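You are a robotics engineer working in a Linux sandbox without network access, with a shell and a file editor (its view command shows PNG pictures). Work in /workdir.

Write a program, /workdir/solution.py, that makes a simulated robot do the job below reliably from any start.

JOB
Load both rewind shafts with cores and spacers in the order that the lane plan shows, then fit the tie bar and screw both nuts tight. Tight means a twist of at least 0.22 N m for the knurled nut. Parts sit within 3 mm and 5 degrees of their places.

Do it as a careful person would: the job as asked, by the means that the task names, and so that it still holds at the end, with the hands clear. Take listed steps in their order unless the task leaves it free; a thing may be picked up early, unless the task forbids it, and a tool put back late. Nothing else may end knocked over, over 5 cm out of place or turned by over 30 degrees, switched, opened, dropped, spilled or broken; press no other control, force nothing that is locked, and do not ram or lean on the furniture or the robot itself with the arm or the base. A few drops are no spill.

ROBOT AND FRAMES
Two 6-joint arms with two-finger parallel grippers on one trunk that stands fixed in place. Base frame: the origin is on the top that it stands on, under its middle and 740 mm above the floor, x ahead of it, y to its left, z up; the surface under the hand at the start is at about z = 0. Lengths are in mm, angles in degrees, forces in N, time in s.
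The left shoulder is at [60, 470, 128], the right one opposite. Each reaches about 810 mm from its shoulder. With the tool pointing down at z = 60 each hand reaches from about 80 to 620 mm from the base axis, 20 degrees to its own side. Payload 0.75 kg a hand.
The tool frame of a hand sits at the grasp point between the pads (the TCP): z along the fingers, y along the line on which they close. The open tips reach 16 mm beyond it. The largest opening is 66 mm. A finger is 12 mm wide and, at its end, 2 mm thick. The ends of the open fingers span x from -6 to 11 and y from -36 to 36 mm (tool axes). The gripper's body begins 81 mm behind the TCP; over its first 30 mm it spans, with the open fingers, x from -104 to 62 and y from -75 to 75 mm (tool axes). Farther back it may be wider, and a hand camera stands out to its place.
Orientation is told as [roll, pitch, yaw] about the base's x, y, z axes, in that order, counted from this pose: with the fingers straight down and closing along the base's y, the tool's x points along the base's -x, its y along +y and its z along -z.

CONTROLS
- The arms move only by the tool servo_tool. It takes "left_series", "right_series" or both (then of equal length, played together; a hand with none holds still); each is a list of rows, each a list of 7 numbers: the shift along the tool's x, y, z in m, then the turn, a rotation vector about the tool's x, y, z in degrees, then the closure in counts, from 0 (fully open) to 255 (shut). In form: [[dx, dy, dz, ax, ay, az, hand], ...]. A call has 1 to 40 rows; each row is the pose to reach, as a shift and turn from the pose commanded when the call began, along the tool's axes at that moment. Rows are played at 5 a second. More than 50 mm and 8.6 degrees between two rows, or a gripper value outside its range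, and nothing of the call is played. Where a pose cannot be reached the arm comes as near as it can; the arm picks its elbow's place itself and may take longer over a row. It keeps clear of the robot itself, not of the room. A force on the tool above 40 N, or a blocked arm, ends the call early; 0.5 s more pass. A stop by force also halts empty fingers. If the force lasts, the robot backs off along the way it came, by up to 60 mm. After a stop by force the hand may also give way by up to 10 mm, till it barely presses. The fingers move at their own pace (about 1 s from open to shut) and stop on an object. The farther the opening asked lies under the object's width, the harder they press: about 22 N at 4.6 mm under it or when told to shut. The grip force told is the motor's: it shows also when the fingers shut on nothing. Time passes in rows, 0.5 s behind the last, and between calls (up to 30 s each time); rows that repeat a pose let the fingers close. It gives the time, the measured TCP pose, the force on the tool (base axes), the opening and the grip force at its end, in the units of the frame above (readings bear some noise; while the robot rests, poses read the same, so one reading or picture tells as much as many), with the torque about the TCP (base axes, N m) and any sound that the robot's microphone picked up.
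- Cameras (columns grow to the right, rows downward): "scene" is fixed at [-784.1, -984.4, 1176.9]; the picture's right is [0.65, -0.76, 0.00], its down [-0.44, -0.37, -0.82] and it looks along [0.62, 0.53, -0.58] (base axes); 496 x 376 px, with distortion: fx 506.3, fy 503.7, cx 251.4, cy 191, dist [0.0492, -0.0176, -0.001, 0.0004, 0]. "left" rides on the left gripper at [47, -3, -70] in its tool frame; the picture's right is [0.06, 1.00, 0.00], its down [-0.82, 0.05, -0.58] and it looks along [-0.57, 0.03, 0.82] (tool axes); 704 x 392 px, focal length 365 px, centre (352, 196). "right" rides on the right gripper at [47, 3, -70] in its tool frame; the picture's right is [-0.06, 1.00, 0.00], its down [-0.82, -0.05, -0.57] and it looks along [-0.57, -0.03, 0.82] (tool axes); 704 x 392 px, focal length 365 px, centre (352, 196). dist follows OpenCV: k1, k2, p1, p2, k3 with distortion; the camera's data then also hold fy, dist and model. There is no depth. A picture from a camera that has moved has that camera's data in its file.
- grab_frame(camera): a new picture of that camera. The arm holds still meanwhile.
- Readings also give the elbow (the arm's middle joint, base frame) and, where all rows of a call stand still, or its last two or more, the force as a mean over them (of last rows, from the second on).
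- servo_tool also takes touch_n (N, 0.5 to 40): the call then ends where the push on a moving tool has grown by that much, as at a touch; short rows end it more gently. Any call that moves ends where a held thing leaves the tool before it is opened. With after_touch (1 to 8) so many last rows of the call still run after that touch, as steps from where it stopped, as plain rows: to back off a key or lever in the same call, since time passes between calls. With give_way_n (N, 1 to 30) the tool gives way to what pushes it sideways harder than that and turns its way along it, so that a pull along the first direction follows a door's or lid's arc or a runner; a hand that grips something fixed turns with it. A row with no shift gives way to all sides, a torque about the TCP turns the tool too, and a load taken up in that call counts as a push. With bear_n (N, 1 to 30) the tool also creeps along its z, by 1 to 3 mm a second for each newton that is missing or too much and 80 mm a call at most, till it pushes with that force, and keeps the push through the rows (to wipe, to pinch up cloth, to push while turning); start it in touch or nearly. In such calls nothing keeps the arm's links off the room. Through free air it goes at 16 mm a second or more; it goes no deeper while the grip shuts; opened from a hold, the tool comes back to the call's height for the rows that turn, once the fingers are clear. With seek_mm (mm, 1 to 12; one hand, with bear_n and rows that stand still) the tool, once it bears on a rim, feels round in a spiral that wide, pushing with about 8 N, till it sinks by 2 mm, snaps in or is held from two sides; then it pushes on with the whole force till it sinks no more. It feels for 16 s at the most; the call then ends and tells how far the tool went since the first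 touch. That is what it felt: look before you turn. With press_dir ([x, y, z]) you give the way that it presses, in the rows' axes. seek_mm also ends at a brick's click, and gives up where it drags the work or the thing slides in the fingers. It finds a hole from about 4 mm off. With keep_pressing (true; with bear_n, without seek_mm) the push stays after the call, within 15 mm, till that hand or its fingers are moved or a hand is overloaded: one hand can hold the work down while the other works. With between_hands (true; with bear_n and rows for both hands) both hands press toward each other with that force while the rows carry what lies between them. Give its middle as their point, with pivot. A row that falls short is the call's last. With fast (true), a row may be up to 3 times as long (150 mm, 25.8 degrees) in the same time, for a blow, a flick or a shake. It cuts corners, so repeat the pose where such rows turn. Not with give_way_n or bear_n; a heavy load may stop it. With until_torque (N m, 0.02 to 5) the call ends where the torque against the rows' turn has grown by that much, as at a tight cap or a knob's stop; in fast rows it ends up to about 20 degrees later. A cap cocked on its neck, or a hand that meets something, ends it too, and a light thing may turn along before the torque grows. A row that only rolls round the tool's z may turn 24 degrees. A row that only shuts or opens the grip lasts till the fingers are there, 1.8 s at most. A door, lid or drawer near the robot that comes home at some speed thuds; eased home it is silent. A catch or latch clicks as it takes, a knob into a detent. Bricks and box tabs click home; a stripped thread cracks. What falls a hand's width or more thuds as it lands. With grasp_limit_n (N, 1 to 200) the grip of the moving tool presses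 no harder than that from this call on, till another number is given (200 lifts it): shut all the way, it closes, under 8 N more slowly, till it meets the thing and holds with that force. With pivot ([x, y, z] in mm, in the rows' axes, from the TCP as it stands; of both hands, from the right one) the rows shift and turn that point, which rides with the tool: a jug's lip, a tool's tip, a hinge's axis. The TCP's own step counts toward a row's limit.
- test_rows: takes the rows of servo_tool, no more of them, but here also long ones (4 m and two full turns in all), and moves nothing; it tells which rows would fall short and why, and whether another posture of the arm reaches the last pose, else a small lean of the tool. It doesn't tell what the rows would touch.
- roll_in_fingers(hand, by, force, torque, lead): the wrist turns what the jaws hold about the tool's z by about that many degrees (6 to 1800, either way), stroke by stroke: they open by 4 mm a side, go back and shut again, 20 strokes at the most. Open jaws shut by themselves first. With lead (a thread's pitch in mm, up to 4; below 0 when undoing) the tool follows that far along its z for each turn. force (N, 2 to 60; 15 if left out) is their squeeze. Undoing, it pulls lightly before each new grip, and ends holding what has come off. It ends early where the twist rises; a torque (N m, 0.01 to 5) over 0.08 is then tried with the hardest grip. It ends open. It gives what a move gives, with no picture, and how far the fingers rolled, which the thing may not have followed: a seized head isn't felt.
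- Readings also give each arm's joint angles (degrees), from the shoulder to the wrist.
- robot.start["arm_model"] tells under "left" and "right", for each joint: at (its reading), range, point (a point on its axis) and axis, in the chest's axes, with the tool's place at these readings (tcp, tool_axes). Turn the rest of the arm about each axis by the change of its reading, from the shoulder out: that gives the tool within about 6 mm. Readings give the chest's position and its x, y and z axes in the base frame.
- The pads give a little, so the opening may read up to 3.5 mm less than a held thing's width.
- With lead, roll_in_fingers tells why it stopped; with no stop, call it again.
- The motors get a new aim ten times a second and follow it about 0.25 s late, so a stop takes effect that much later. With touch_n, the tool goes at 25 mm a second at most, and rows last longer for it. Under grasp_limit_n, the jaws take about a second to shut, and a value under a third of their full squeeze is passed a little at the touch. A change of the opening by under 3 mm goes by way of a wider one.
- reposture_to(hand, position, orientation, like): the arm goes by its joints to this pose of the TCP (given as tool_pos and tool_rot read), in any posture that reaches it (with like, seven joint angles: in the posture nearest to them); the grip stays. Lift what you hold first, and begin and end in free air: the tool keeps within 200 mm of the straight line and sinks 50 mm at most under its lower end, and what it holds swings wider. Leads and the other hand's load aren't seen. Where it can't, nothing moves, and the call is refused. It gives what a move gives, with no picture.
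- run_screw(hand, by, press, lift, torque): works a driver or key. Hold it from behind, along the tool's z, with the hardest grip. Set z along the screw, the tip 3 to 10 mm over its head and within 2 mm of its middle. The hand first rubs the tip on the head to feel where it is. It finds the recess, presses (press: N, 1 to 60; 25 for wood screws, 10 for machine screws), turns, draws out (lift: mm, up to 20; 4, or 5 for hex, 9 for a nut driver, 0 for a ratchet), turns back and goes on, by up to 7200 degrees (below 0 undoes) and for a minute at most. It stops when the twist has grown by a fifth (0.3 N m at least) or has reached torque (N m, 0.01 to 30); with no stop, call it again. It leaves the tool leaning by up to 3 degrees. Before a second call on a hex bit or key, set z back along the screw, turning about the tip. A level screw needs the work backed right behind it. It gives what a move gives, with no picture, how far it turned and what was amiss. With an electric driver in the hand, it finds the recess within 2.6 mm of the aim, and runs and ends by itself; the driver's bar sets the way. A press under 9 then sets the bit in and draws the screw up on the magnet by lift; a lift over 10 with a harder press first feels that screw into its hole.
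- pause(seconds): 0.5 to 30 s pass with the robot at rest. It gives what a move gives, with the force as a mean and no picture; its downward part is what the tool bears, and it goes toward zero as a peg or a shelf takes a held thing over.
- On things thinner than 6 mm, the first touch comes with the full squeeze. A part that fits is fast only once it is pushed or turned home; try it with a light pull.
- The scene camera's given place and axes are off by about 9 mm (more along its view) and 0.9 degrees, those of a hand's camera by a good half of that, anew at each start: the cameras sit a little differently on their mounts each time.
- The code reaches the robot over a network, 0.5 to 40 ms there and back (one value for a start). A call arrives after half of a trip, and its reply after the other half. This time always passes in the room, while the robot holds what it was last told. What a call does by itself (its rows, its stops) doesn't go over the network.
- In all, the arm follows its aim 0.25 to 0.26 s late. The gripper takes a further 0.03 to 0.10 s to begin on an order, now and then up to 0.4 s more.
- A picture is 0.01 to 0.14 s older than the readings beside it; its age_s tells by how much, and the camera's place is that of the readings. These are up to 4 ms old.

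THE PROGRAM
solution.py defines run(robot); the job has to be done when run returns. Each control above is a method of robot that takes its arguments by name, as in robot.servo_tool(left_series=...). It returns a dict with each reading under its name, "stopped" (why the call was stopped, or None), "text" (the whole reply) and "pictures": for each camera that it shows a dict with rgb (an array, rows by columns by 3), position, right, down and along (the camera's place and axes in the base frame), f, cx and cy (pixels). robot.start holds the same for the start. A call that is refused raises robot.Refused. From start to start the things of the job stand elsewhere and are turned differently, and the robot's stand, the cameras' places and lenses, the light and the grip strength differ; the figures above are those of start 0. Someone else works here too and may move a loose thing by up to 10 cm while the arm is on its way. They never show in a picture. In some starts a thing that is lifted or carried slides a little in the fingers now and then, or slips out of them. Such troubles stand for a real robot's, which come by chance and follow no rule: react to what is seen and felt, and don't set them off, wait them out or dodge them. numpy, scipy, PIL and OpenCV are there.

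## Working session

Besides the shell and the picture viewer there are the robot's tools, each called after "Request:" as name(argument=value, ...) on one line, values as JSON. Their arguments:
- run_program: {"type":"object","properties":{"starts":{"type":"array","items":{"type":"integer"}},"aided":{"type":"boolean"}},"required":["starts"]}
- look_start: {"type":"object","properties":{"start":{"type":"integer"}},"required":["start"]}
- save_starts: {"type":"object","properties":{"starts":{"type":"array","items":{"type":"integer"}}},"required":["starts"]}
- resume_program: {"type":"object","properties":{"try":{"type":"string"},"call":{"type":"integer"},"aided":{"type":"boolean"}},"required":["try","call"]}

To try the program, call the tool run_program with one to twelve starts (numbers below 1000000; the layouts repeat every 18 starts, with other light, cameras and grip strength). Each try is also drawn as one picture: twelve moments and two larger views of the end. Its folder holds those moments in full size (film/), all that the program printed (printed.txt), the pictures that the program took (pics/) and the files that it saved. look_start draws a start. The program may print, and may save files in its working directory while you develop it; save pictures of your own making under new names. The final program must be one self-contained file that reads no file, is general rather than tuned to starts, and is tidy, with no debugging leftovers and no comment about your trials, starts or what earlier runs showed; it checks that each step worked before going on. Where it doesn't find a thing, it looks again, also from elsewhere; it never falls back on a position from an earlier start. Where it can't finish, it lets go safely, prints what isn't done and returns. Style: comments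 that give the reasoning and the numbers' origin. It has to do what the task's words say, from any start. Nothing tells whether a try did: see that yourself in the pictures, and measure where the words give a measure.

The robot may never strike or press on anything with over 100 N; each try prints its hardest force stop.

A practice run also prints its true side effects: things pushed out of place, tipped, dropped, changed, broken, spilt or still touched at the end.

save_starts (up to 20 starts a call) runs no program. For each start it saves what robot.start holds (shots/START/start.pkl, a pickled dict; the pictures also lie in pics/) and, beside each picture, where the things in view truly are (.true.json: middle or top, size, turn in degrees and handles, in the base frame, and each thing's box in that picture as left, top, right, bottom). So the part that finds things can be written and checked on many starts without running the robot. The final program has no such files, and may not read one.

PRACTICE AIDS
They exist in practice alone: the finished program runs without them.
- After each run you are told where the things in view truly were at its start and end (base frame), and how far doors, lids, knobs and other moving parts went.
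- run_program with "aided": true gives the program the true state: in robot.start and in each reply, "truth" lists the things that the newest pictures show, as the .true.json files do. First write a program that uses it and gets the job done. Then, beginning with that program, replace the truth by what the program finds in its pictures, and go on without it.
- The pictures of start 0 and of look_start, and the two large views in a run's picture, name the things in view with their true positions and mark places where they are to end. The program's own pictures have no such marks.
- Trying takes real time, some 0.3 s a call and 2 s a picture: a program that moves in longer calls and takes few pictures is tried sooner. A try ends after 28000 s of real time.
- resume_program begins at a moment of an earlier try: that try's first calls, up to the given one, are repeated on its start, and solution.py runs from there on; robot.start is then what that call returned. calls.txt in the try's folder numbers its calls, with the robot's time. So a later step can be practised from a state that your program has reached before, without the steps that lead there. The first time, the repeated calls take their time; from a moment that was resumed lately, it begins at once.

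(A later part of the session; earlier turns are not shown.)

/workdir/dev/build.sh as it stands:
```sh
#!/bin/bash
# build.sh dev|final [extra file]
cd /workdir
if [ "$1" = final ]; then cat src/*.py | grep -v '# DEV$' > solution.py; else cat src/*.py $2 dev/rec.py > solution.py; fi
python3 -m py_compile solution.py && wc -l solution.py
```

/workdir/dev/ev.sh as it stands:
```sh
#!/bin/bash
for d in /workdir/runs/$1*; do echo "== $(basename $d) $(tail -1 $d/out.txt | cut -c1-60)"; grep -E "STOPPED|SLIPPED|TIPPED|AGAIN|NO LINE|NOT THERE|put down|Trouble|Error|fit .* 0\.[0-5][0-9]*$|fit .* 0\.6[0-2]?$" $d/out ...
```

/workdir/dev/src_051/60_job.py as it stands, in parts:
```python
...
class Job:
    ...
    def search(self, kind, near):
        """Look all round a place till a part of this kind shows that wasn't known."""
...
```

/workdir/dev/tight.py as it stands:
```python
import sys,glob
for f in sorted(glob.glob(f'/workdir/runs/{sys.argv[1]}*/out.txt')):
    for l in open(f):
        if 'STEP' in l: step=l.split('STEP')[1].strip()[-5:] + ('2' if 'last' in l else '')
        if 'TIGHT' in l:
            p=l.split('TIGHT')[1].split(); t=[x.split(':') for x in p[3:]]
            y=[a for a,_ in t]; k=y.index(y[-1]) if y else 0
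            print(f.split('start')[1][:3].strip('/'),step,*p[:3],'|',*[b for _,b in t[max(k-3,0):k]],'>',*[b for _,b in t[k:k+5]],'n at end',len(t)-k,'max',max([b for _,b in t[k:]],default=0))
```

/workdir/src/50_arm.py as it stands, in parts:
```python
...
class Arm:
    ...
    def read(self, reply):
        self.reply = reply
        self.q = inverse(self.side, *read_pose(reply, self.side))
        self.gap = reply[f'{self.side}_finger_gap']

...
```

Request:
run_program(starts=[306,307,308,309,310,311,312,313,314,315,318,319], aided=true)

```text
start 306: the program ran to its end; ended at 1088 s after 602 calls; force stops 0; side effects: none; picture: runs/054_start306/film.png
truly, at the start (base frame, mm): narrow core middle [250.0, 264.0, 8.0], turned -79.0 degrees; narrow spacer middle [281.0, -30.0, 8.0], turned 132.0 degrees; medium spacer middle [279.0, -164.0, 11.0], turned -82.0 degrees; medium core middle [407.0, 259.0, 11.0], turned 80.0 degrees; narrow core middle [125.0, 123.0, 8.0], turned 129.0 degrees; narrow spacer middle [503.0, -9.0, 8.0], turned 95.0 degrees; wide spacer middle [315.0, -354.0, 15.0], turned 66.0 degrees; wide core middle [383.0, 159.0, 15.0], turned 114.0 degrees; medium core middle [235.0, -266.0, 11.0], turned 131.0 degrees; medium spacer middle [494.0, 123.0, 11.0], turned -104.0 degrees; tie bar middle [162.0, -95.0, 6.0], turned -126.0 degrees; knurled nut middle [276.0, 102.0, 9.0], turned 149.0 degrees; knurled nut middle [415.0, -228.0, 9.0], turned -171.0 degrees
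truly, at the end (base frame, mm): narrow core middle [364.0, 38.0, 27.0], turned -91.0 degrees; narrow spacer middle [364.0, -78.0, 27.0], turned 7.0 degrees; medium spacer middle [364.0, -78.0, 112.0], turned -48.0 degrees; medium core middle [364.0, 38.0, 112.0], turned 55.0 degrees; narrow core middle [364.0, 38.0, 64.0], turned 146.0 degrees; narrow spacer middle [364.0, -78.0, 64.0], turned 95.0 degrees; wide spacer middle [364.0, 38.0, 86.0], turned 106.0 degrees; wide core middle [364.0, -78.0, 86.0], turned 102.0 degrees; medium core middle [364.0, -78.0, 46.0], turned 124.0 degrees; medium spacer middle [364.0, 38.0, 46.0], turned -119.0 degrees; tie bar middle [363.0, -21.0, 129.0], turned -90.0 degrees; knurled nut middle [364.0, 38.0, 143.0], turned 8.0 degrees

start 307: the program ran to its end; ended at 1161 s after 695 calls; force stops 0; side effects: none; picture: runs/054_start307/film.png
truly, at the start (base frame, mm): narrow core middle [114.0, 124.0, 8.0], turned 27.0 degrees; narrow spacer middle [193.0, -184.0, 8.0], turned -154.0 degrees; medium spacer middle [403.0, -211.0, 11.0], turned -114.0 degrees; medium core middle [426.0, 314.0, 11.0], turned -30.0 degrees; narrow core middle [512.0, -85.0, 8.0], turned -84.0 degrees; narrow spacer middle [169.0, -289.0, 8.0], turned 157.0 degrees; wide spacer middle [534.0, 50.0, 15.0], turned -144.0 degrees; wide core middle [111.0, -48.0, 15.0], turned 80.0 degrees; medium core middle [482.0, -368.0, 11.0], turned 89.0 degrees; medium spacer middle [475.0, 159.0, 11.0], turned -35.0 degrees; tie bar middle [245.0, 23.0, 6.0], turned 94.0 degrees; knurled nut middle [268.0, 282.0, 9.0], turned -42.0 degrees; knurled nut middle [251.0, -304.0, 9.0], turned 80.0 degrees; leaflet middle [643.0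, 317.0, 133.0], turned -93.0 degrees
truly, at the end (base frame, mm): narrow core middle [364.0, 38.0, 27.0], turned 55.0 degrees; narrow spacer middle [364.0, -78.0, 27.0], turned -170.0 degrees; medium spacer middle [364.0, -78.0, 112.0], turned -99.0 degrees; medium core middle [364.0, 38.0, 112.0], turned -43.0 degrees; narrow core middle [364.0, 38.0, 64.0], turned -70.0 degrees; narrow spacer middle [364.0, -78.0, 64.0], turned 136.0 degrees; wide spacer middle [364.0, 38.0, 86.0], turned -157.0 degrees; wide core middle [364.0, -78.0, 86.0], turned 101.0 degrees; medium core middle [364.0, -78.0, 46.0], turned 97.0 degrees; medium spacer middle [364.0, 38.0, 46.0], turned -38.0 degrees; tie bar middle [363.0, -21.0, 129.0], turned 90.0 degrees; knurled nut middle [364.0, 38.0, 143.0], turned -144.0 degrees; knurled nut middle [364.0, -78.0, 143.0], turned -28.0 degrees

start 308: the program ran to its end; ended at 1126 s after 628 calls; force stops 0; side effects: none; picture: runs/054_start308/film.png
truly, at the start (base frame, mm): narrow core middle [90.0, -85.0, 8.0], turned -42.0 degrees; narrow spacer middle [249.0, -170.0, 8.0], turned -165.0 degrees; medium spacer middle [285.0, -388.0, 11.0], turned 67.0 degrees; medium core middle [59.0, 139.0, 11.0], turned 17.0 degrees; narrow core middle [246.0, -33.0, 8.0], turned -164.0 degrees; narrow spacer middle [360.0, -239.0, 8.0], turned -64.0 degrees; wide spacer middle [466.0, -214.0, 15.0], turned 58.0 degrees; wide core middle [231.0, 58.0, 15.0], turned -149.0 degrees; medium core middle [420.0, -391.0, 11.0], turned -73.0 degrees; medium spacer middle [457.0, 324.0, 11.0], turned 112.0 degrees; tie bar middle [492.0, 96.0, 6.0], turned 104.0 degrees; knurled nut middle [301.0, 191.0, 9.0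], turned -117.0 degrees; knurled nut middle [531.0, -78.0, 9.0], turned 65.0 degrees; leaflet middle [663.0, 230.0, 133.0], turned -90.0 degrees
truly, at the end (base frame, mm): narrow core middle [364.0, 37.0, 64.0], turned -22.0 degrees; narrow spacer middle [364.0, -78.0, 27.0], turned -179.0 degrees; medium spacer middle [364.0, -78.0, 112.0], turned 96.0 degrees; medium core middle [364.0, 38.0, 112.0], turned 44.0 degrees; narrow core middle [364.0, 38.0, 27.0], turned -134.0 degrees; narrow spacer middle [364.0, -78.0, 64.0], turned -49.0 degrees; wide spacer middle [364.0, 38.0, 86.0], turned 82.0 degrees; wide core middle [364.0, -78.0, 86.0], turned -169.0 degrees; medium core middle [364.0, -78.0, 46.0], turned -73.0 degrees; medium spacer middle [364.0, 38.0, 46.0], turned 97.0 degrees; tie bar middle [363.0, -20.0, 129.0], turned 90.0 degrees; knurled nut middle [364.0, 38.0, 143.0], turned 131.0 degrees; knurled nut middle [364.0, -78.0, 143.0], turned -39.0 degrees

start 309: the program ran to its end; ended at 1208 s after 674 calls; force stops 0; side effects: none; picture: runs/054_start309/film.png
truly, at the start (base frame, mm): narrow core middle [207.0, 48.0, 8.0], turned 141.0 degrees; narrow spacer middle [357.0, -357.0, 8.0], turned -98.0 degrees; medium spacer middle [156.0, -71.0, 11.0], turned 137.0 degrees; medium core middle [85.0, 324.0, 11.0], turned -151.0 degrees; narrow core middle [391.0, 160.0, 8.0], turned 30.0 degrees; narrow spacer middle [508.0, -308.0, 8.0], turned 97.0 degrees; wide spacer middle [408.0, -205.0, 15.0], turned 37.0 degrees; wide core middle [372.0, 274.0, 15.0], turned 59.0 degrees; medium core middle [450.0, -10.0, 11.0], turned -87.0 degrees; medium spacer middle [459.0, 313.0, 11.0], turned 128.0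 degrees; tie bar middle [263.0, -250.0, 6.0], turned 161.0 degrees; knurled nut middle [299.0, 286.0, 9.0], turned -128.0 degrees; knurled nut middle [464.0, 58.0, 9.0], turned -105.0 degrees; leaflet middle [632.0, 210.0, 133.0], turned -90.0 degrees
truly, at the end (base frame, mm): narrow core middle [364.0, 38.0, 27.0], turned 156.0 degrees; narrow spacer middle [364.0, -78.0, 27.0], turned -66.0 degrees; medium spacer middle [363.0, -78.0, 112.0], turned 113.0 degrees; medium core middle [364.0, -78.0, 46.0], turned -168.0 degrees; narrow core middle [364.0, 38.0, 64.0], turned 20.0 degrees; narrow spacer middle [364.0, -78.0, 64.0], turned 102.0 degrees; wide spacer middle [364.0, 38.0, 86.0], turned 65.0 degrees; wide core middle [364.0, -78.0, 86.0], turned 0.0 degrees; medium core middle [364.0, 38.0, 112.0], turned -30.0 degrees; medium spacer middle [364.0, 38.0, 46.0], turned 117.0 degrees; tie bar middle [363.0, -21.0, 129.0], turned -90.0 degrees; knurled nut middle [364.0, 38.0, 143.0], turned 139.0 degrees; knurled nut middle [364.0, -78.0, 143.0], turned 93.0 degrees

start 310: the program ran to its end; ended at 1052 s after 590 calls; force stops 0; side effects: none; picture: runs/054_start310/film.png
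truly, at the start (base frame, mm): narrow core middle [236.0, 249.0, 8.0], turned 151.0 degrees; narrow spacer middle [485.0, -108.0, 8.0], turned 130.0 degrees; medium spacer middle [188.0, -166.0, 11.0], turned 152.0 degrees; medium core middle [453.0, 308.0, 11.0], turned -9.0 degrees; narrow core middle [243.0, 63.0, 8.0], turned 59.0 degrees; narrow spacer middle [292.0, -203.0, 8.0], turned 12.0 degrees; wide spacer middle [366.0, -372.0, 15.0], turned -106.0 degrees; wide core middle [363.0, 367.0, 15.0], turned 90.0 degrees; medium core middle [249.0, -404.0, 11.0], turned 23.0 degrees; medium spacer middle [468.0, 217.0, 11.0], turned 100.0 degrees; tie bar middle [149.0, -41.0, 6.0], turned 15.0 degrees; knurled nut middle [472.0, 87.0, 9.0], turned -108.0 degrees; knurled nut middle [496.0, -286.0, 9.0], turned -96.0 degrees; leaflet middle [641.0, 218.0, 133.0], turned -95.0 degrees; lane plan middle [661.0, -223.0, 133.0], turned -89.0 degrees
truly, at the end (base frame, mm): narrow core middle [364.0, 38.0, 64.0], turned 145.0 degrees; medium spacer middle [364.0, -78.0, 112.0], turned 137.0 degrees; medium core middle [364.0, 38.0, 112.0], turned -14.0 degrees; narrow core middle [364.0, 38.0, 27.0], turned 65.0 degrees; wide spacer middle [364.0, 38.0, 86.0], turned -66.0 degrees; wide core middle [364.0, -78.0, 86.0], turned 50.0 degrees; medium spacer middle [364.0, 38.0, 46.0], turned 94.0 degrees; tie bar middle [363.0, -21.0, 129.0], turned 90.0 degrees; knurled nut middle [364.0, 38.0, 143.0], turned 172.0 degrees; knurled nut middle [364.0, -78.0, 144.0], turned 172.0 degrees

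start 311: the program ran to its end; ended at 1157 s after 661 calls; force stops 0; side effects: none; picture: runs/054_start311/film.png
truly, at the start (base frame, mm): narrow spacer middle [250.0, -323.0, 8.0], turned -21.0 degrees; medium spacer middle [387.0, -297.0, 11.0], turned 81.0 degrees; medium core middle [423.0, 255.0, 11.0], turned 72.0 degrees; narrow core middle [176.0, -147.0, 8.0], turned -8.0 degrees; narrow spacer middle [258.0, -237.0, 8.0], turned 22.0 degrees; wide spacer middle [447.0, -376.0, 15.0], turned 169.0 degrees; wide core middle [268.0, 145.0, 15.0], turned 2.0 degrees; medium core middle [364.0, -455.0, 11.0], turned 110.0 degrees; medium spacer middle [490.0, 120.0, 11.0], turned -48.0 degrees; tie bar middle [499.0, -97.0, 6.0], turned 96.0 degrees; knurled nut middle [364.0, 139.0, 9.0], turned -7.0 degrees; knurled nut middle [456.0, -250.0, 9.0], turned 88.0 degrees; leaflet middle [666.0, 110.0, 133.0], turned -89.0 degrees; lane plan middle [622.0, -398.0, 133.0], turned -85.0 degrees
truly, at the end (base frame, mm): narrow core middle [364.0, -62.0, 64.0], turned -16.0 degrees; narrow spacer middle [364.0, -178.0, 27.0], turned -18.0 degrees; medium spacer middle [364.0, -62.0, 46.0], turned 92.0 degrees; medium core middle [364.0, -62.0, 112.0], turned 40.0 degrees; narrow core middle [364.0, -62.0, 27.0], turned -20.0 degrees; narrow spacer middle [364.0, -178.0, 64.0], turned 71.0 degrees; wide spacer middle [364.0, -62.0, 86.0], turned -166.0 degrees; wide core middle [364.0, -178.0, 86.0], turned -31.0 degrees; medium core middle [364.0, -178.0, 46.0], turned 150.0 degrees; medium spacer middle [364.0, -178.0, 112.0], turned -107.0 degrees; tie bar middle [363.0, -120.0, 129.0], turned 90.0 degrees; knurled nut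 middle [364.0, -178.0, 144.0], turned -130.0 degrees; knurled nut middle [364.0, -62.0, 143.0], turned 102.0 degrees; lane plan middle [622.0, -398.0, 133.0], turned -85.0 degrees

start 312: the program ran to its end; ended at 1106 s after 642 calls; force stops 0; side effects: none; picture: runs/054_start312/film.png
truly, at the start (base frame, mm): narrow core middle [435.0, 193.0, 8.0], turned -4.0 degrees; narrow spacer middle [345.0, -165.0, 8.0], turned -2.0 degrees; medium spacer middle [262.0, -212.0, 11.0], turned -150.0 degrees; medium core middle [403.0, 457.0, 11.0], turned 12.0 degrees; narrow core middle [471.0, 94.0, 8.0], turned 164.0 degrees; narrow spacer middle [416.0, -327.0, 8.0], turned 51.0 degrees; wide spacer middle [495.0, 0.0, 15.0], turned 103.0 degrees; wide core middle [210.0, 103.0, 15.0], turned -82.0 degrees; medium core middle [246.0, -319.0, 11.0], turned -172.0 degrees; medium spacer middle [171.0, 187.0, 11.0], turned -136.0 degrees; tie bar middle [185.0, -42.0, 6.0], turned 70.0 degrees; knurled nut middle [373.0, 312.0, 9.0], turned -115.0 degrees; knurled nut middle [484.0, -190.0, 9.0], turned 132.0 degrees; leaflet middle [661.0, 213.0, 133.0], turned -91.0 degrees; lane plan middle [663.0, -210.0, 133.0], turned -90.0 degrees
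truly, at the end (base frame, mm): narrow core middle [364.0, 88.0, 64.0], turned -27.0 degrees; narrow spacer middle [364.0, -28.0, 27.0], turned 10.0 degrees; medium spacer middle [364.0, -28.0, 112.0], turned -136.0 degrees; medium core middle [364.0, 88.0, 112.0], turned -31.0 degrees; narrow core middle [364.0, 88.0, 27.0], turned 161.0 degrees; narrow spacer middle [364.0, -28.0, 64.0], turned 67.0 degrees; wide spacer middle [364.0, 88.0, 86.0], turned 120.0 degrees; wide core middle [364.0, -28.0, 86.0], turned -107.0 degrees; medium core middle [364.0, -28.0, 46.0], turned -157.0 degrees; medium spacer middle [364.0, 88.0, 46.0], turned -117.0 degrees; tie bar middle [363.0, 30.0, 129.0], turned 90.0 degrees; knurled nut middle [364.0, 88.0, 143.0], turned 133.0 degrees; knurled nut middle [364.0, -28.0, 143.0], turned 14.0 degrees

start 313: the program ran to its end; ended at 1111 s after 622 calls; force stops 0; side effects: none; picture: runs/054_start313/film.png
truly, at the start (base frame, mm): narrow core middle [269.0, 84.0, 8.0], turned -53.0 degrees; narrow spacer middle [401.0, -337.0, 8.0], turned 109.0 degrees; medium spacer middle [180.0, 86.0, 11.0], turned 138.0 degrees; medium core middle [493.0, 343.0, 11.0], turned -145.0 degrees; narrow core middle [310.0, 259.0, 8.0], turned -56.0 degrees; narrow spacer middle [356.0, -215.0, 8.0], turned 125.0 degrees; wide spacer middle [132.0, -296.0, 15.0], turned -59.0 degrees; wide core middle [445.0, 161.0, 15.0], turned 63.0 degrees; medium spacer middle [497.0, 52.0, 11.0], turned -111.0 degrees; tie bar middle [185.0, -77.0, 6.0], turned 117.0 degrees; knurled nut middle [215.0, 257.0, 9.0], turned 79.0 degrees; knurled nut middle [456.0, -254.0, 9.0], turned 122.0 degrees; leaflet middle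 [663.0, 159.0, 133.0], turned -92.0 degrees; lane plan middle [667.0, -258.0, 133.0], turned -90.0 degrees
truly, at the end (base frame, mm): narrow core middle [364.0, 38.0, 64.0], turned 57.0 degrees; narrow spacer middle [364.0, -78.0, 64.0], turned 133.0 degrees; medium spacer middle [364.0, 38.0, 46.0], turned 165.0 degrees; medium core middle [364.0, 38.0, 112.0], turned -154.0 degrees; narrow core middle [364.0, 38.0, 27.0], turned -77.0 degrees; narrow spacer middle [364.0, -78.0, 27.0], turned 133.0 degrees; wide spacer middle [364.0, 38.0, 86.0], turned -89.0 degrees; wide core middle [364.0, -78.0, 86.0], turned 19.0 degrees; medium core middle [364.0, -78.0, 46.0], turned -47.0 degrees; medium spacer middle [364.0, -78.0, 112.0], turned -111.0 degrees; tie bar middle [363.0, -21.0, 129.0], turned 90.0 degrees; knurled nut middle [364.0, 38.0, 143.0], turned -8.0 degrees; knurled nut middle [364.0, -78.0, 143.0], turned 5.0 degrees

start 314: the program ran to its end; ended at 1124 s after 656 calls; force stops 0; side effects: none; picture: runs/054_start314/film.png
truly, at the start (base frame, mm): narrow core middle [214.0, 268.0, 8.0], turned 73.0 degrees; narrow spacer middle [371.0, -277.0, 8.0], turned -28.0 degrees; medium spacer middle [310.0, -84.0, 11.0], turned 162.0 degrees; medium core middle [84.0, 166.0, 11.0], turned -38.0 degrees; narrow core middle [470.0, 360.0, 8.0], turned 2.0 degrees; wide spacer middle [333.0, -172.0, 15.0], turned 27.0 degrees; wide core middle [478.0, 474.0, 15.0], turned -142.0 degrees; medium core middle [515.0, -66.0, 11.0], turned 167.0 degrees; medium spacer middle [394.0, 297.0, 11.0], turned 9.0 degrees; tie bar middle [201.0, 49.0, 6.0], turned -72.0 degrees; knurled nut middle [476.0, 83.0, 9.0],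 turned 141.0 degrees; knurled nut middle [465.0, -146.0, 9.0], turned 130.0 degrees; leaflet middle [663.0, 280.0, 133.0], turned -88.0 degrees; lane plan middle [663.0, -160.0, 133.0], turned -90.0 degrees
truly, at the end (base frame, mm): narrow core middle [364.0, 138.0, 27.0], turned 78.0 degrees; narrow spacer middle [364.0, 22.0, 27.0], turned 0.0 degrees; medium spacer middle [364.0, 22.0, 112.0], turned 160.0 degrees; medium core middle [364.0, 138.0, 112.0], turned -3.0 degrees; narrow core middle [364.0, 138.0, 64.0], turned 2.0 degrees; narrow spacer middle [364.0, 22.0, 64.0], turned 31.0 degrees; wide spacer middle [364.0, 138.0, 86.0], turned 103.0 degrees; wide core middle [364.0, 22.0, 86.0], turned -174.0 degrees; medium core middle [364.0, 22.0, 46.0], turned -179.0 degrees; medium spacer middle [364.0, 138.0, 46.0], turned -9.0 degrees; tie bar middle [363.0, 81.0, 129.0], turned -90.0 degrees; knurled nut middle [364.0, 138.0, 143.0], turned 57.0 degrees; knurled nut middle [364.0, 22.0, 143.0], turned 52.0 degrees

start 315: the program ran to its end; ended at 1056 s after 619 calls; force stops 0; side effects: none; picture: runs/054_start315/film.png
truly, at the start (base frame, mm): narrow core middle [512.0, 123.0, 8.0], turned -80.0 degrees; narrow spacer middle [308.0, -443.0, 8.0], turned 99.0 degrees; medium spacer middle [278.0, 187.0, 11.0], turned -137.0 degrees; medium core middle [79.0, 178.0, 11.0], turned -51.0 degrees; narrow core middle [481.0, 44.0, 8.0], turned -67.0 degrees; narrow spacer middle [313.0, -350.0, 8.0], turned 108.0 degrees; wide spacer middle [172.0, -230.0, 15.0], turned -135.0 degrees; wide core middle [312.0, 307.0, 15.0], turned -71.0 degrees; medium core middle [183.0, -147.0, 11.0], turned -175.0 degrees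; medium spacer middle [392.0, 301.0, 11.0], turned -174.0 degrees; tie bar middle [458.0, -173.0, 6.0], turned -87.0 degrees; knurled nut middle [473.0, 206.0, 9.0], turned 6.0 degrees; knurled nut middle [376.0, -205.0, 9.0], turned 97.0 degrees; leaflet middle [671.0, 231.0, 133.0], turned -90.0 degrees
truly, at the end (base frame, mm): narrow core middle [364.0, 38.0, 27.0], turned -92.0 degrees; narrow spacer middle [364.0, -78.0, 64.0], turned 143.0 degrees; medium spacer middle [364.0, 38.0, 46.0], turned -144.0 degrees; medium core middle [364.0, 38.0, 112.0], turned -8.0 degrees; narrow core middle [364.0, 38.0, 64.0], turned -98.0 degrees; narrow spacer middle [364.0, -78.0, 27.0], turned 130.0 degrees; wide spacer middle [364.0, 38.0, 86.0], turned -140.0 degrees; wide core middle [364.0, -78.0, 86.0], turned -103.0 degrees; medium core middle [364.0, -78.0, 46.0], turned 169.0 degrees; medium spacer middle [364.0, -78.0, 112.0], turned 151.0 degrees; tie bar middle [363.0, -21.0, 129.0], turned -90.0 degrees; knurled nut middle [364.0, 38.0, 143.0], turned -97.0 degrees; knurled nut middle [364.0, -78.0, 144.0], turned 9.0 degrees; lane plan middle [613.0, -331.0, 133.0], turned -85.0 degrees

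start 318: the program ran to its end; ended at 1054 s after 619 calls; force stops 0; side effects: none; picture: runs/054_start318/film.png
truly, at the start (base frame, mm): narrow core middle [184.0, -11.0, 8.0], turned 62.0 degrees; narrow spacer middle [213.0, -479.0, 8.0], turned -95.0 degrees; medium spacer middle [124.0, -310.0, 11.0], turned -75.0 degrees; medium core middle [454.0, 272.0, 11.0], turned 171.0 degrees; narrow core middle [378.0, 117.0, 8.0], turned -69.0 degrees; narrow spacer middle [442.0, -301.0, 8.0], turned -161.0 degrees; wide spacer middle [477.0, -149.0, 15.0], turned -109.0 degrees; wide core middle [318.0, 290.0, 15.0], turned 58.0 degrees; medium spacer middle [495.0, 26.0, 11.0], turned 76.0 degrees; tie bar middle [129.0, -171.0, 6.0], turned -122.0 degrees; knurled nut middle [285.0, 21.0, 9.0], turned 17.0 degrees; knurled nut middle [475.0, -384.0, 9.0], turned 136.0 degrees; leaflet middle [667.0, 76.0, 133.0], turned -90.0 degrees
truly, at the end (base frame, mm): narrow core middle [364.0, -62.0, 27.0], turned 37.0 degrees; narrow spacer middle [364.0, -178.0, 64.0], turned -50.0 degrees; medium spacer middle [364.0, -62.0, 46.0], turned -86.0 degrees; medium core middle [364.0, -62.0, 112.0], turned 141.0 degrees; narrow core middle [364.0, -62.0, 64.0], turned -69.0 degrees; narrow spacer middle [364.0, -178.0, 27.0], turned -160.0 degrees; wide spacer middle [364.0, -62.0, 86.0], turned -103.0 degrees; wide core middle [364.0, -178.0, 86.0], turned -11.0 degrees; medium core middle [364.0, -178.0, 46.0], turned -150.0 degrees; medium spacer middle [364.0, -178.0, 112.0], turned 66.0 degrees; tie bar middle [363.0, -121.0, 129.0], turned -90.0 degrees; knurled nut middle [364.0, -62.0, 143.0], turned -123.0 degrees; knurled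 nut middle [364.0, -178.0, 143.0], turned 13.0 degrees; lane plan middle [652.0, -432.0, 133.0], turned -90.0 degrees

start 319: the program ran to its end; ended at 1208 s after 696 calls; force stops 0; side effects: none; picture: runs/054_start319/film.png
truly, at the start (base frame, mm): narrow core middle [446.0, -36.0, 8.0], turned -126.0 degrees; narrow spacer middle [214.0, -166.0, 8.0], turned 124.0 degrees; medium spacer middle [361.0, -370.0, 11.0], turned -123.0 degrees; medium core middle [215.0, 291.0, 11.0], turned -13.0 degrees; narrow core middle [293.0, 278.0, 8.0], turned 106.0 degrees; narrow spacer middle [59.0, -203.0, 8.0], turned -175.0 degrees; wide spacer middle [369.0, -237.0, 15.0], turned 96.0 degrees; wide core middle [434.0, 103.0, 15.0], turned 159.0 degrees; medium core middle [445.0, -190.0, 11.0], turned -31.0 degrees; medium spacer middle [422.0, 262.0, 11.0], turned 161.0 degrees; tie bar middle [137.0, 55.0, 6.0], turned -119.0 degrees; knurled nut middle [99.0, 338.0, 9.0], turned 107.0 degrees; knurled nut middle [355.0, -149.0, 9.0], turned 37.0 degrees; lane plan middle [602.0, -186.0, 133.0], turned -90.0 degrees; leaflet middle [609.0, 255.0, 133.0], turned -93.0 degrees
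truly, at the end (base frame, mm): narrow core middle [314.0, 88.0, 64.0], turned -111.0 degrees; narrow spacer middle [314.0, -28.0, 27.0], turned 125.0 degrees; medium spacer middle [314.0, -28.0, 112.0], turned -77.0 degrees; medium core middle [314.0, 88.0, 112.0], turned -20.0 degrees; narrow core middle [314.0, 88.0, 27.0], turned 88.0 degrees; narrow spacer middle [314.0, -28.0, 64.0], turned 160.0 degrees; wide spacer middle [314.0, 88.0, 86.0], turned 125.0 degrees; wide core middle [314.0, -28.0, 86.0], turned 134.0 degrees; medium core middle [314.0, -28.0, 46.0], turned -14.0 degrees; medium spacer middle [314.0, 88.0, 46.0], turned 145.0 degrees; tie bar middle [313.0, 31.0, 129.0], turned -90.0 degrees; knurled nut middle [314.0, -28.0, 143.0], turned -84.0 degrees; knurled nut middle [314.0, 88.0, 143.0], turned 102.0 degrees
```

```bash
cd /workdir; cat runs/054_*/printed.txt | sort | uniq -c | head; dev/ev.sh 054 2>&1 | cut -c1-170 | head -50; python3 dev/tight.py 054 | cut -c1-200| tail -14; python3 - <<'E'
import pickle,glob,re
from collections import Counter
C=Counter()
for f in sorted(glob.glob('runs/054_*/log.pkl')):
    for n,k,r in pickle.load(open(f,'rb')):
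        if n=='test_rows':
            N=len(list(k.values())[0]); m=re.search(r'\(row (\d+): ([^;]*)',r['text'])
            C[(N-int(m.group(1)),m.group(2)) if m else r['text']]+=1
print(C)
E
tail -12 runs/054_start306/out.txt | grep -v settle | cut -c1-250
```

```text
== 054_start306 [602 1088s] real 1239.75 cpu 110.7
[161 329s] TIPPED -5.97
[163 332s] NO LINE UP [ 54.22  51.03  23.49  -0.11 114.32  -1.25]
[164 332s] put down [280. 200.   0.] -50
== 054_start307 [695 1161s] real 1424.77 cpu 110.0
[70 129s] TIPPED -5.28
[289 565s] TIPPED -5.25
== 054_start308 [628 1126s] real 1326.16 cpu 109.37
[124 258s] NOT THERE [('spacer 30 mm', array([ 464.8 , -215.72])), ('spacer 22 mm', array([ 283.16, -388.74]))]
[295 595s] fit tie bar [-0.12  0.11 -0.98 -1.66  0.05] 0.52
[432 828s] put down [230. -75.   0.] 60
[626 1119s] STOPPED ["left hand out of reach, approached as far as the arm can: row 1 (row 1: the arm can't take that pose from this posture; short by
== 054_start309 [674 1208s] real 1389.33 cpu 125.61
[132 266s] put down [230.   0.   0.] -90
[253 509s] TIPPED -7.4
[255 513s] NO LINE UP [60.34 56.81 11.    1.3  97.93  6.36]
[256 513s] put down [230.   0.   0.] -60
[367 729s] NUT AGAIN
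[494 929s] put down [230. -75.   0.] -65
== 054_start310 [590 1052s] real 1289.49 cpu 100.73
[69 130s] TIPPED -5.84
== 054_start311 [661 1157s] real 1338.87 cpu 118.6
[68 124s] TIPPED -6.98
[188 372s] STOPPED ['stopped in row 9 (right hand): the held thing left the tool; the commanded pose is now the measured one']
[188 372s] SLIPPED spacer 30 mm 0.0 [ 454.47 -337.78  192.05]
[246 486s] TIPPED -6.86
[289 554s] put down [230. -75.   0.] -80
[458 852s] put down [230. -75.   0.] -55
== 054_start312 [642 1106s] real 1271.56 cpu 106.95
[58 106s] NOT THERE [('tie bar', array([206.74,  13.63])), ('nut', array([ 486.31, -188.87]))]
[299 588s] BAR AGAIN
[313 607s] BAR AGAIN
[322 619s] BAR AGAIN
== 054_start313 [622 1111s] real 1360.31 cpu 108.09
[216 451s] TIPPED -5.0
[218 454s] NO LINE UP [61.08 56.72 11.19  0.7  94.72  8.37]
[219 454s] put down [230.  50.   0.] -60
== 054_start314 [656 1124s] real 1326.05 cpu 109.96
[204 397s] put down [130. -25.   0.] 125
[257 499s] TIPPED -7.56
[461 843s] put down [230.  25.   0.] 75
== 054_start315 [619 1056s] real 1223.47 cpu 93.0
== 054_start318 [619 1054s] real 1297.23 cpu 105.12
[151 297s] TIPPED -8.3
[229 429s] put down [205. -25.   0.] -75
== 054_start319 [696 1208s] real 1448.69 cpu 114.65
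[254 511s] TIPPED -9.84
[325 637s] put down [180. 100.   0.] -175
[499 908s] put down [180. -25.   0.] -135
[522 955s] fit nut [ 0.09 -0.04 -0.13 -0.19 -0.  ] 0.62
318 nut B 27.6 51.16 -1.7 | 0.58 0.64 0.63 > 0.57 0.47 0.61 0.31 0.37 n at end 8 max 0.69
318 nut B 32.7 7.25 0.0 | > 0.41 0.33 n at end 2 max 0.41
318 nut A2 27.4 46.3 -1.4 | 0.21 0.40 0.52 > 0.59 0.79 0.66 0.57 0.66 n at end 11 max 0.82
318 nut A2 33.4 34.2 -0.8 | > 0.36 0.29 0.21 0.18 0.30 n at end 12 max 0.71
319 nut A 32.6 117.11 -1.3 | 0.69 0.65 0.68 > 0.53 0.70 n at end 2 max 0.70
319 nut A 32.8 46.8 -3.0 | 0.56 0.67 0.66 > 1.00 0.33 n at end 2 max 1.00
319 nut A 27.6 38.77 -1.5 | > 0.22 0.32 0.42 0.56 0.70 n at end 14 max 0.74
319 nut A 31.5 13.2 -0.2 | > 0.23 0.32 0.47 0.53 0.68 n at end 5 max 0.68
319 nut B 32.7 123.12 -1.3 | 0.77 0.79 0.62 > 0.96 0.65 n at end 2 max 0.96
319 nut B 32.9 40.52 -1.3 | > 0.48 0.47 0.33 0.29 0.41 n at end 14 max 0.87
319 nut B 32.8 40.76 -1.3 | > 0.49 0.40 0.34 0.28 0.43 n at end 14 max 0.79
319 nut B 33.4 2.22 0.2 | > 0.49 n at end 1 max 0.49
319 nut A2 33.1 45.01 -2.7 | > 0.25 0.36 0.45 0.61 0.82 n at end 15 max 0.82
319 nut A2 32.9 31.68 -1.3 | > 0.28 0.37 0.48 0.62 0.75 n at end 11 max 0.75
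Counter({'every row is in reach': 175, (1, 'the arm would meet the other arm'): 10, (0, "the arm would meet the robot's body"): 8})
[546 1030s] gripped 34.7 33.2 [-0.41  0.4  12.73]
[563 1043s] TIGHT 33.2 49.75 -1.4 8:0.48 8:0.37 8:0.28 8:0.24 8:0.15 8:0.28 8:0.53 8:0.76 8:0.84 8:0.68 8:0.67 8:0.42 8:0.36 8:0.38 8:0.50 8:0.56 8:0.51
[567 1050s] gripped 34.7 32.9 [ 0.82  0.25 11.72]
[584 1063s] TIGHT 33.0 50.56 -1.7 8:0.40 8:0.35 8:0.28 8:0.06 8:0.28 8:0.48 8:0.77 8:0.84 8:0.66 8:0.60 8:0.49 8:0.37 8:0.40 8:0.53 8:0.61 8:0.55 8:0.98
[588 1070s] gripped 34.7 32.8 [ 1.11  0.12 11.17]
[599 1079s] TIGHT 33.1 30.71 0.0 8:0.42 8:0.42 8:0.30 8:0.28 8:0.15 8:0.26 8:0.61 8:0.80 8:0.80 8:0.66 8:0.63
[602 1088s] real 1239.75 cpu 110.7
```

```bash
cd /workdir; tail -8 runs/054_start308/out.txt | cut -c1-420; grep TIGHT runs/054_start306/out.txt | cut -c1-60; python3 - <<'E'
import pickle, numpy as np
np.set_printoptions(precision=3,suppress=True,linewidth=200)
L=pickle.load(open('runs/054_start308/log.pkl','rb'))
for j in range(620,629):
    n,k,r=L[j]; print(j,n,np.array(list(k.values())[0])[[0,-1]].ravel(), r['left_tool_pos'], r['left_joint angles'], r['left_force'],r['left_finger_gap'])
E
```

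```text
[614 1104s] TIGHT 33.1 33.13 -1.4 131:0.24 131:0.33 131:0.46 131:0.58 131:0.67 131:0.77 131:0.71 131:0.36 131:0.49 131:0.54 131:0.66
[616 1108s]   settle 0 [ 1.02 -0.45 -0.74  0.43  0.48  0.  ] [-0.03  0.57  0.17  0.07 -0.19 -0.03] 46.0
[617 1109s]   settle 1 [ 1.02 -0.77  2.46  0.32  0.47  0.42] [-0.1   0.61 -0.16  0.18 -0.06  0.14] 45.0
[618 1110s]   settle 2 [-0.16  0.64  1.2   0.01 -0.18 -0.12] [-0.08  0.46 -0.02  0.1  -0.1   0.09] 48.0
[619 1113s] gripped 34.6 33.0 [ 0.81  0.12 12.91]
[625 1118s] TIGHT 33.2 17.88 -0.3 131:0.30 131:0.24 131:0.42 131:0.71 131:0.97 131:0.95
[626 1119s] STOPPED ["left hand out of reach, approached as far as the arm can: row 1 (row 1: the arm can't take that pose from this posture; short by 0.0 mm and 4.0 degrees)"]
[628 1126s] real 1326.16 cpu 109.37
[430 825s] TIGHT 32.9 107.52 -1.1 83:0.21 80:0.24 77:0.23 74
[538 1010s] TIGHT 32.9 111.3 -0.9 157:0.27 154:0.22 151:0.28
[563 1043s] TIGHT 33.2 49.75 -1.4 8:0.48 8:0.37 8:0.28 8:0.2
[584 1063s] TIGHT 33.0 50.56 -1.7 8:0.40 8:0.35 8:0.28 8:0.0
[599 1079s] TIGHT 33.1 30.71 0.0 8:0.42 8:0.42 8:0.30 8:0.28
620 servo_tool [  0.   0.   0.   0.   0.   3. 255.   0.   0.   0.   0.   0.   3. 255.] [363.6, 40.5, 158.9] [54.4, 36.8, 0.0, 48.2, 0.9, 95.1, 150.0] [0.8, 0.4, -5.2] 34.5
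621 servo_tool [  0.   0.   0.   0.   0.   3. 255.   0.   0.   0.   0.   0.   3. 255.] [363.7, 40.8, 158.9] [54.4, 36.7, 0.0, 48.3, 0.9, 95.0, 146.6] [10.6, -12.2, 3.4] 34.1
622 servo_tool [  0.   0.   0.   0.   0.   3. 255.   0.   0.   0.   0.   0.   3. 255.] [363.9, 41.3, 159.0] [54.3, 36.7, 0.0, 48.3, 0.9, 95.1, 144.4] [1.3, -0.3, -4.8] 34.0
623 servo_tool [  0.   0.   0.   0.   0.   3. 255.   0.   0.   0.   0.   0.   3. 255.] [364.0, 41.0, 159.1] [54.3, 36.7, 0.0, 48.4, 1.0, 95.0, 142.3] [5.3, -8.9, -0.5] 33.9
624 servo_tool [  0.   0.   0.   0.   0.   3. 255.   0.   0.   0.   0.   0.   3. 255.] [364.1, 40.8, 159.2] [54.3, 36.7, 0.0, 48.3, 1.0, 94.9, 140.5] [-3.1, 2.3, -9.8] 34.0
625 servo_tool [  0.   0.   0.   0.   0.   3. 255.   0.   0.   0.   0.   0.   3. 255.] [364.1, 39.7, 159.0] [54.3, 36.7, 0.0, 48.3, 1.2, 94.7, 137.1] [2.4, -5.4, -4.3] 34.3
626 servo_tool [0. 0. 0. 0. 0. 0. 0. 0. 0. 0. 0. 0. 0. 0.] [363.9, 39.4, 158.9] [54.3, 36.7, 0.0, 48.3, 1.2, 94.7, 137.2] [2.9, -3.7, 1.9] 66.0
627 servo_tool [0. 0. 0. 0. 0. 0. 0. 0. 0. 0. 0. 0. 0. 0.] [363.9, 39.5, 158.8] [54.3, 36.7, 0.0, 48.4, 1.2, 94.7, 137.2] [2.2, -3.3, 1.9] 66.0
628 servo_tool [  0.001   0.     -0.011  -0.046  -0.185   0.363   0.     -0.443   0.161  -0.152 -13.192   5.927 109.423   0.   ] [262.3, 504.6, 316.1] [-3.7, -20.6, 0.0, 94.8, -6.9, 115.8, -33.4] [6.1, 0.7, 4.9] 66.0
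```

```bash
cd /workdir; python3 - <<'E'
import pickle,glob,re
import numpy as np
from numpy.linalg import norm
n=0
for f in sorted(glob.glob('runs/0[1-5]*/state0.pkl')):
    d=f[:-11]; n+=1
    for line in open(d+'/out.txt'):
        if 'SLIPPED' in line:
            j=int(re.match(r'\[(\d+)',line).group(1))
            L=pickle.load(open(d+'/log.pkl','rb'))
            tilted={(t['name'],tuple(t['centre']),t['tilt']) for nn,k,r in L[j:j+60] for t in r.get('truth',[]) if t.get('tilt',0)>20 and 'leaf' not in t['name'] and 'plan' not in t['name']}
            print(d[5:],line.strip()[:90],list(tilted)[:1],'FAIL' if 'Trouble' in open(d+'/out.txt').read() else '')
print(n)
E
```

```text
016_start2 [93 156s] SLIPPED core 15 mm 39.6 [350.47  57.85 109.99] [('narrow core', (359.0, 44.0, 120.0), 34)] FAIL
017_start12 [174 304s] SLIPPED spacer 30 mm 0.0 [ 455.89 -129.99  193.08] [] FAIL
017_start12 [400 693s] SLIPPED nut 28.6 [356.93 -66.26 151.3 ] [('knurled nut', (378.0, -50.0, 148.0), 41)] FAIL
017_start12 [590 984s] SLIPPED nut 0.0 [383.26 -68.01 149.84] [('knurled nut', (374.0, 16.0, 9.0), 180)] FAIL
017_start2 [276 493s] SLIPPED tie bar 0.0 [490.34  88.32 181.04] [] FAIL
017_start2 [471 832s] SLIPPED nut 0.0 [347.49 -72.8  180.04] [] FAIL
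018_start16 [490 898s] SLIPPED nut 0.0 [362.53   0.12 159.16] [] 
020_start19 [159 299s] SLIPPED spacer 15 mm 0.0 [ 165.08 -288.16    4.88] [] 
023_start8 [101 184s] SLIPPED spacer 15 mm 0.0 [357.16  14.77 185.87] [('narrow spacer', (-668.0, -172.0, -714.0), 90)] FAIL
025_start39 [225 416s] SLIPPED spacer 30 mm 0.0 [ 420.42 -162.34  194.81] [] FAIL
026_start39 [360 724s] SLIPPED nut 0.0 [371.43  34.99 166.09] [] 
027_start42 [427 860s] SLIPPED nut 28.9 [354.18 -14.16 149.6 ] [] 
027_start49 [327 665s] SLIPPED nut 0.0 [313.18  92.52 165.39] [] 
038_start62 [498 981s] SLIPPED nut 28.6 [385.42  23.54 151.  ] [] 
042_start64 [357 710s] SLIPPED nut 28.3 [332.23  91.53 148.41] [] 
046_start1219 [673 1085s] SLIPPED nut 0.0 [311.84 -18.48 165.67] [] 
051_start304 [520 972s] SLIPPED nut 0.0 [ 362.97 -118.58  167.47] [] 
051_start70 [275 559s] SLIPPED tie bar 0.0 [ 161.73 -123.38  166.89] [] 
054_start311 [188 372s] SLIPPED spacer 30 mm 0.0 [ 454.47 -337.78  192.05] [] 
117
```

```bash
cd /workdir; cp -r src dev/src_054; dev/build.sh final; grep -n "dbg\|DEV\|truth\|pickle\|trace\|open(" solution.py; python3 -c "
import ast,sys; ast.parse(open('solution.py').read()); print(sys.version)"; python3 dev/lint.py; cp solution.py dev/final_055.py; md5sum solution.py; grep -n -i "start[0-9 ]\|trial\|earlier\|run [0-9]" solution.py | head -20
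```

```text
1501 solution.py
3.13.15 (main, Aug  5 2026, 12:25:43) [GCC 15.3.0]
unknown attrs {'SPREAD'}
unknown names set()
unused ['__init__', '_', 'run']
long []
962e50844e83933f7165d319f8feac2a  solution.py
836:        start = self.pose(point)
```

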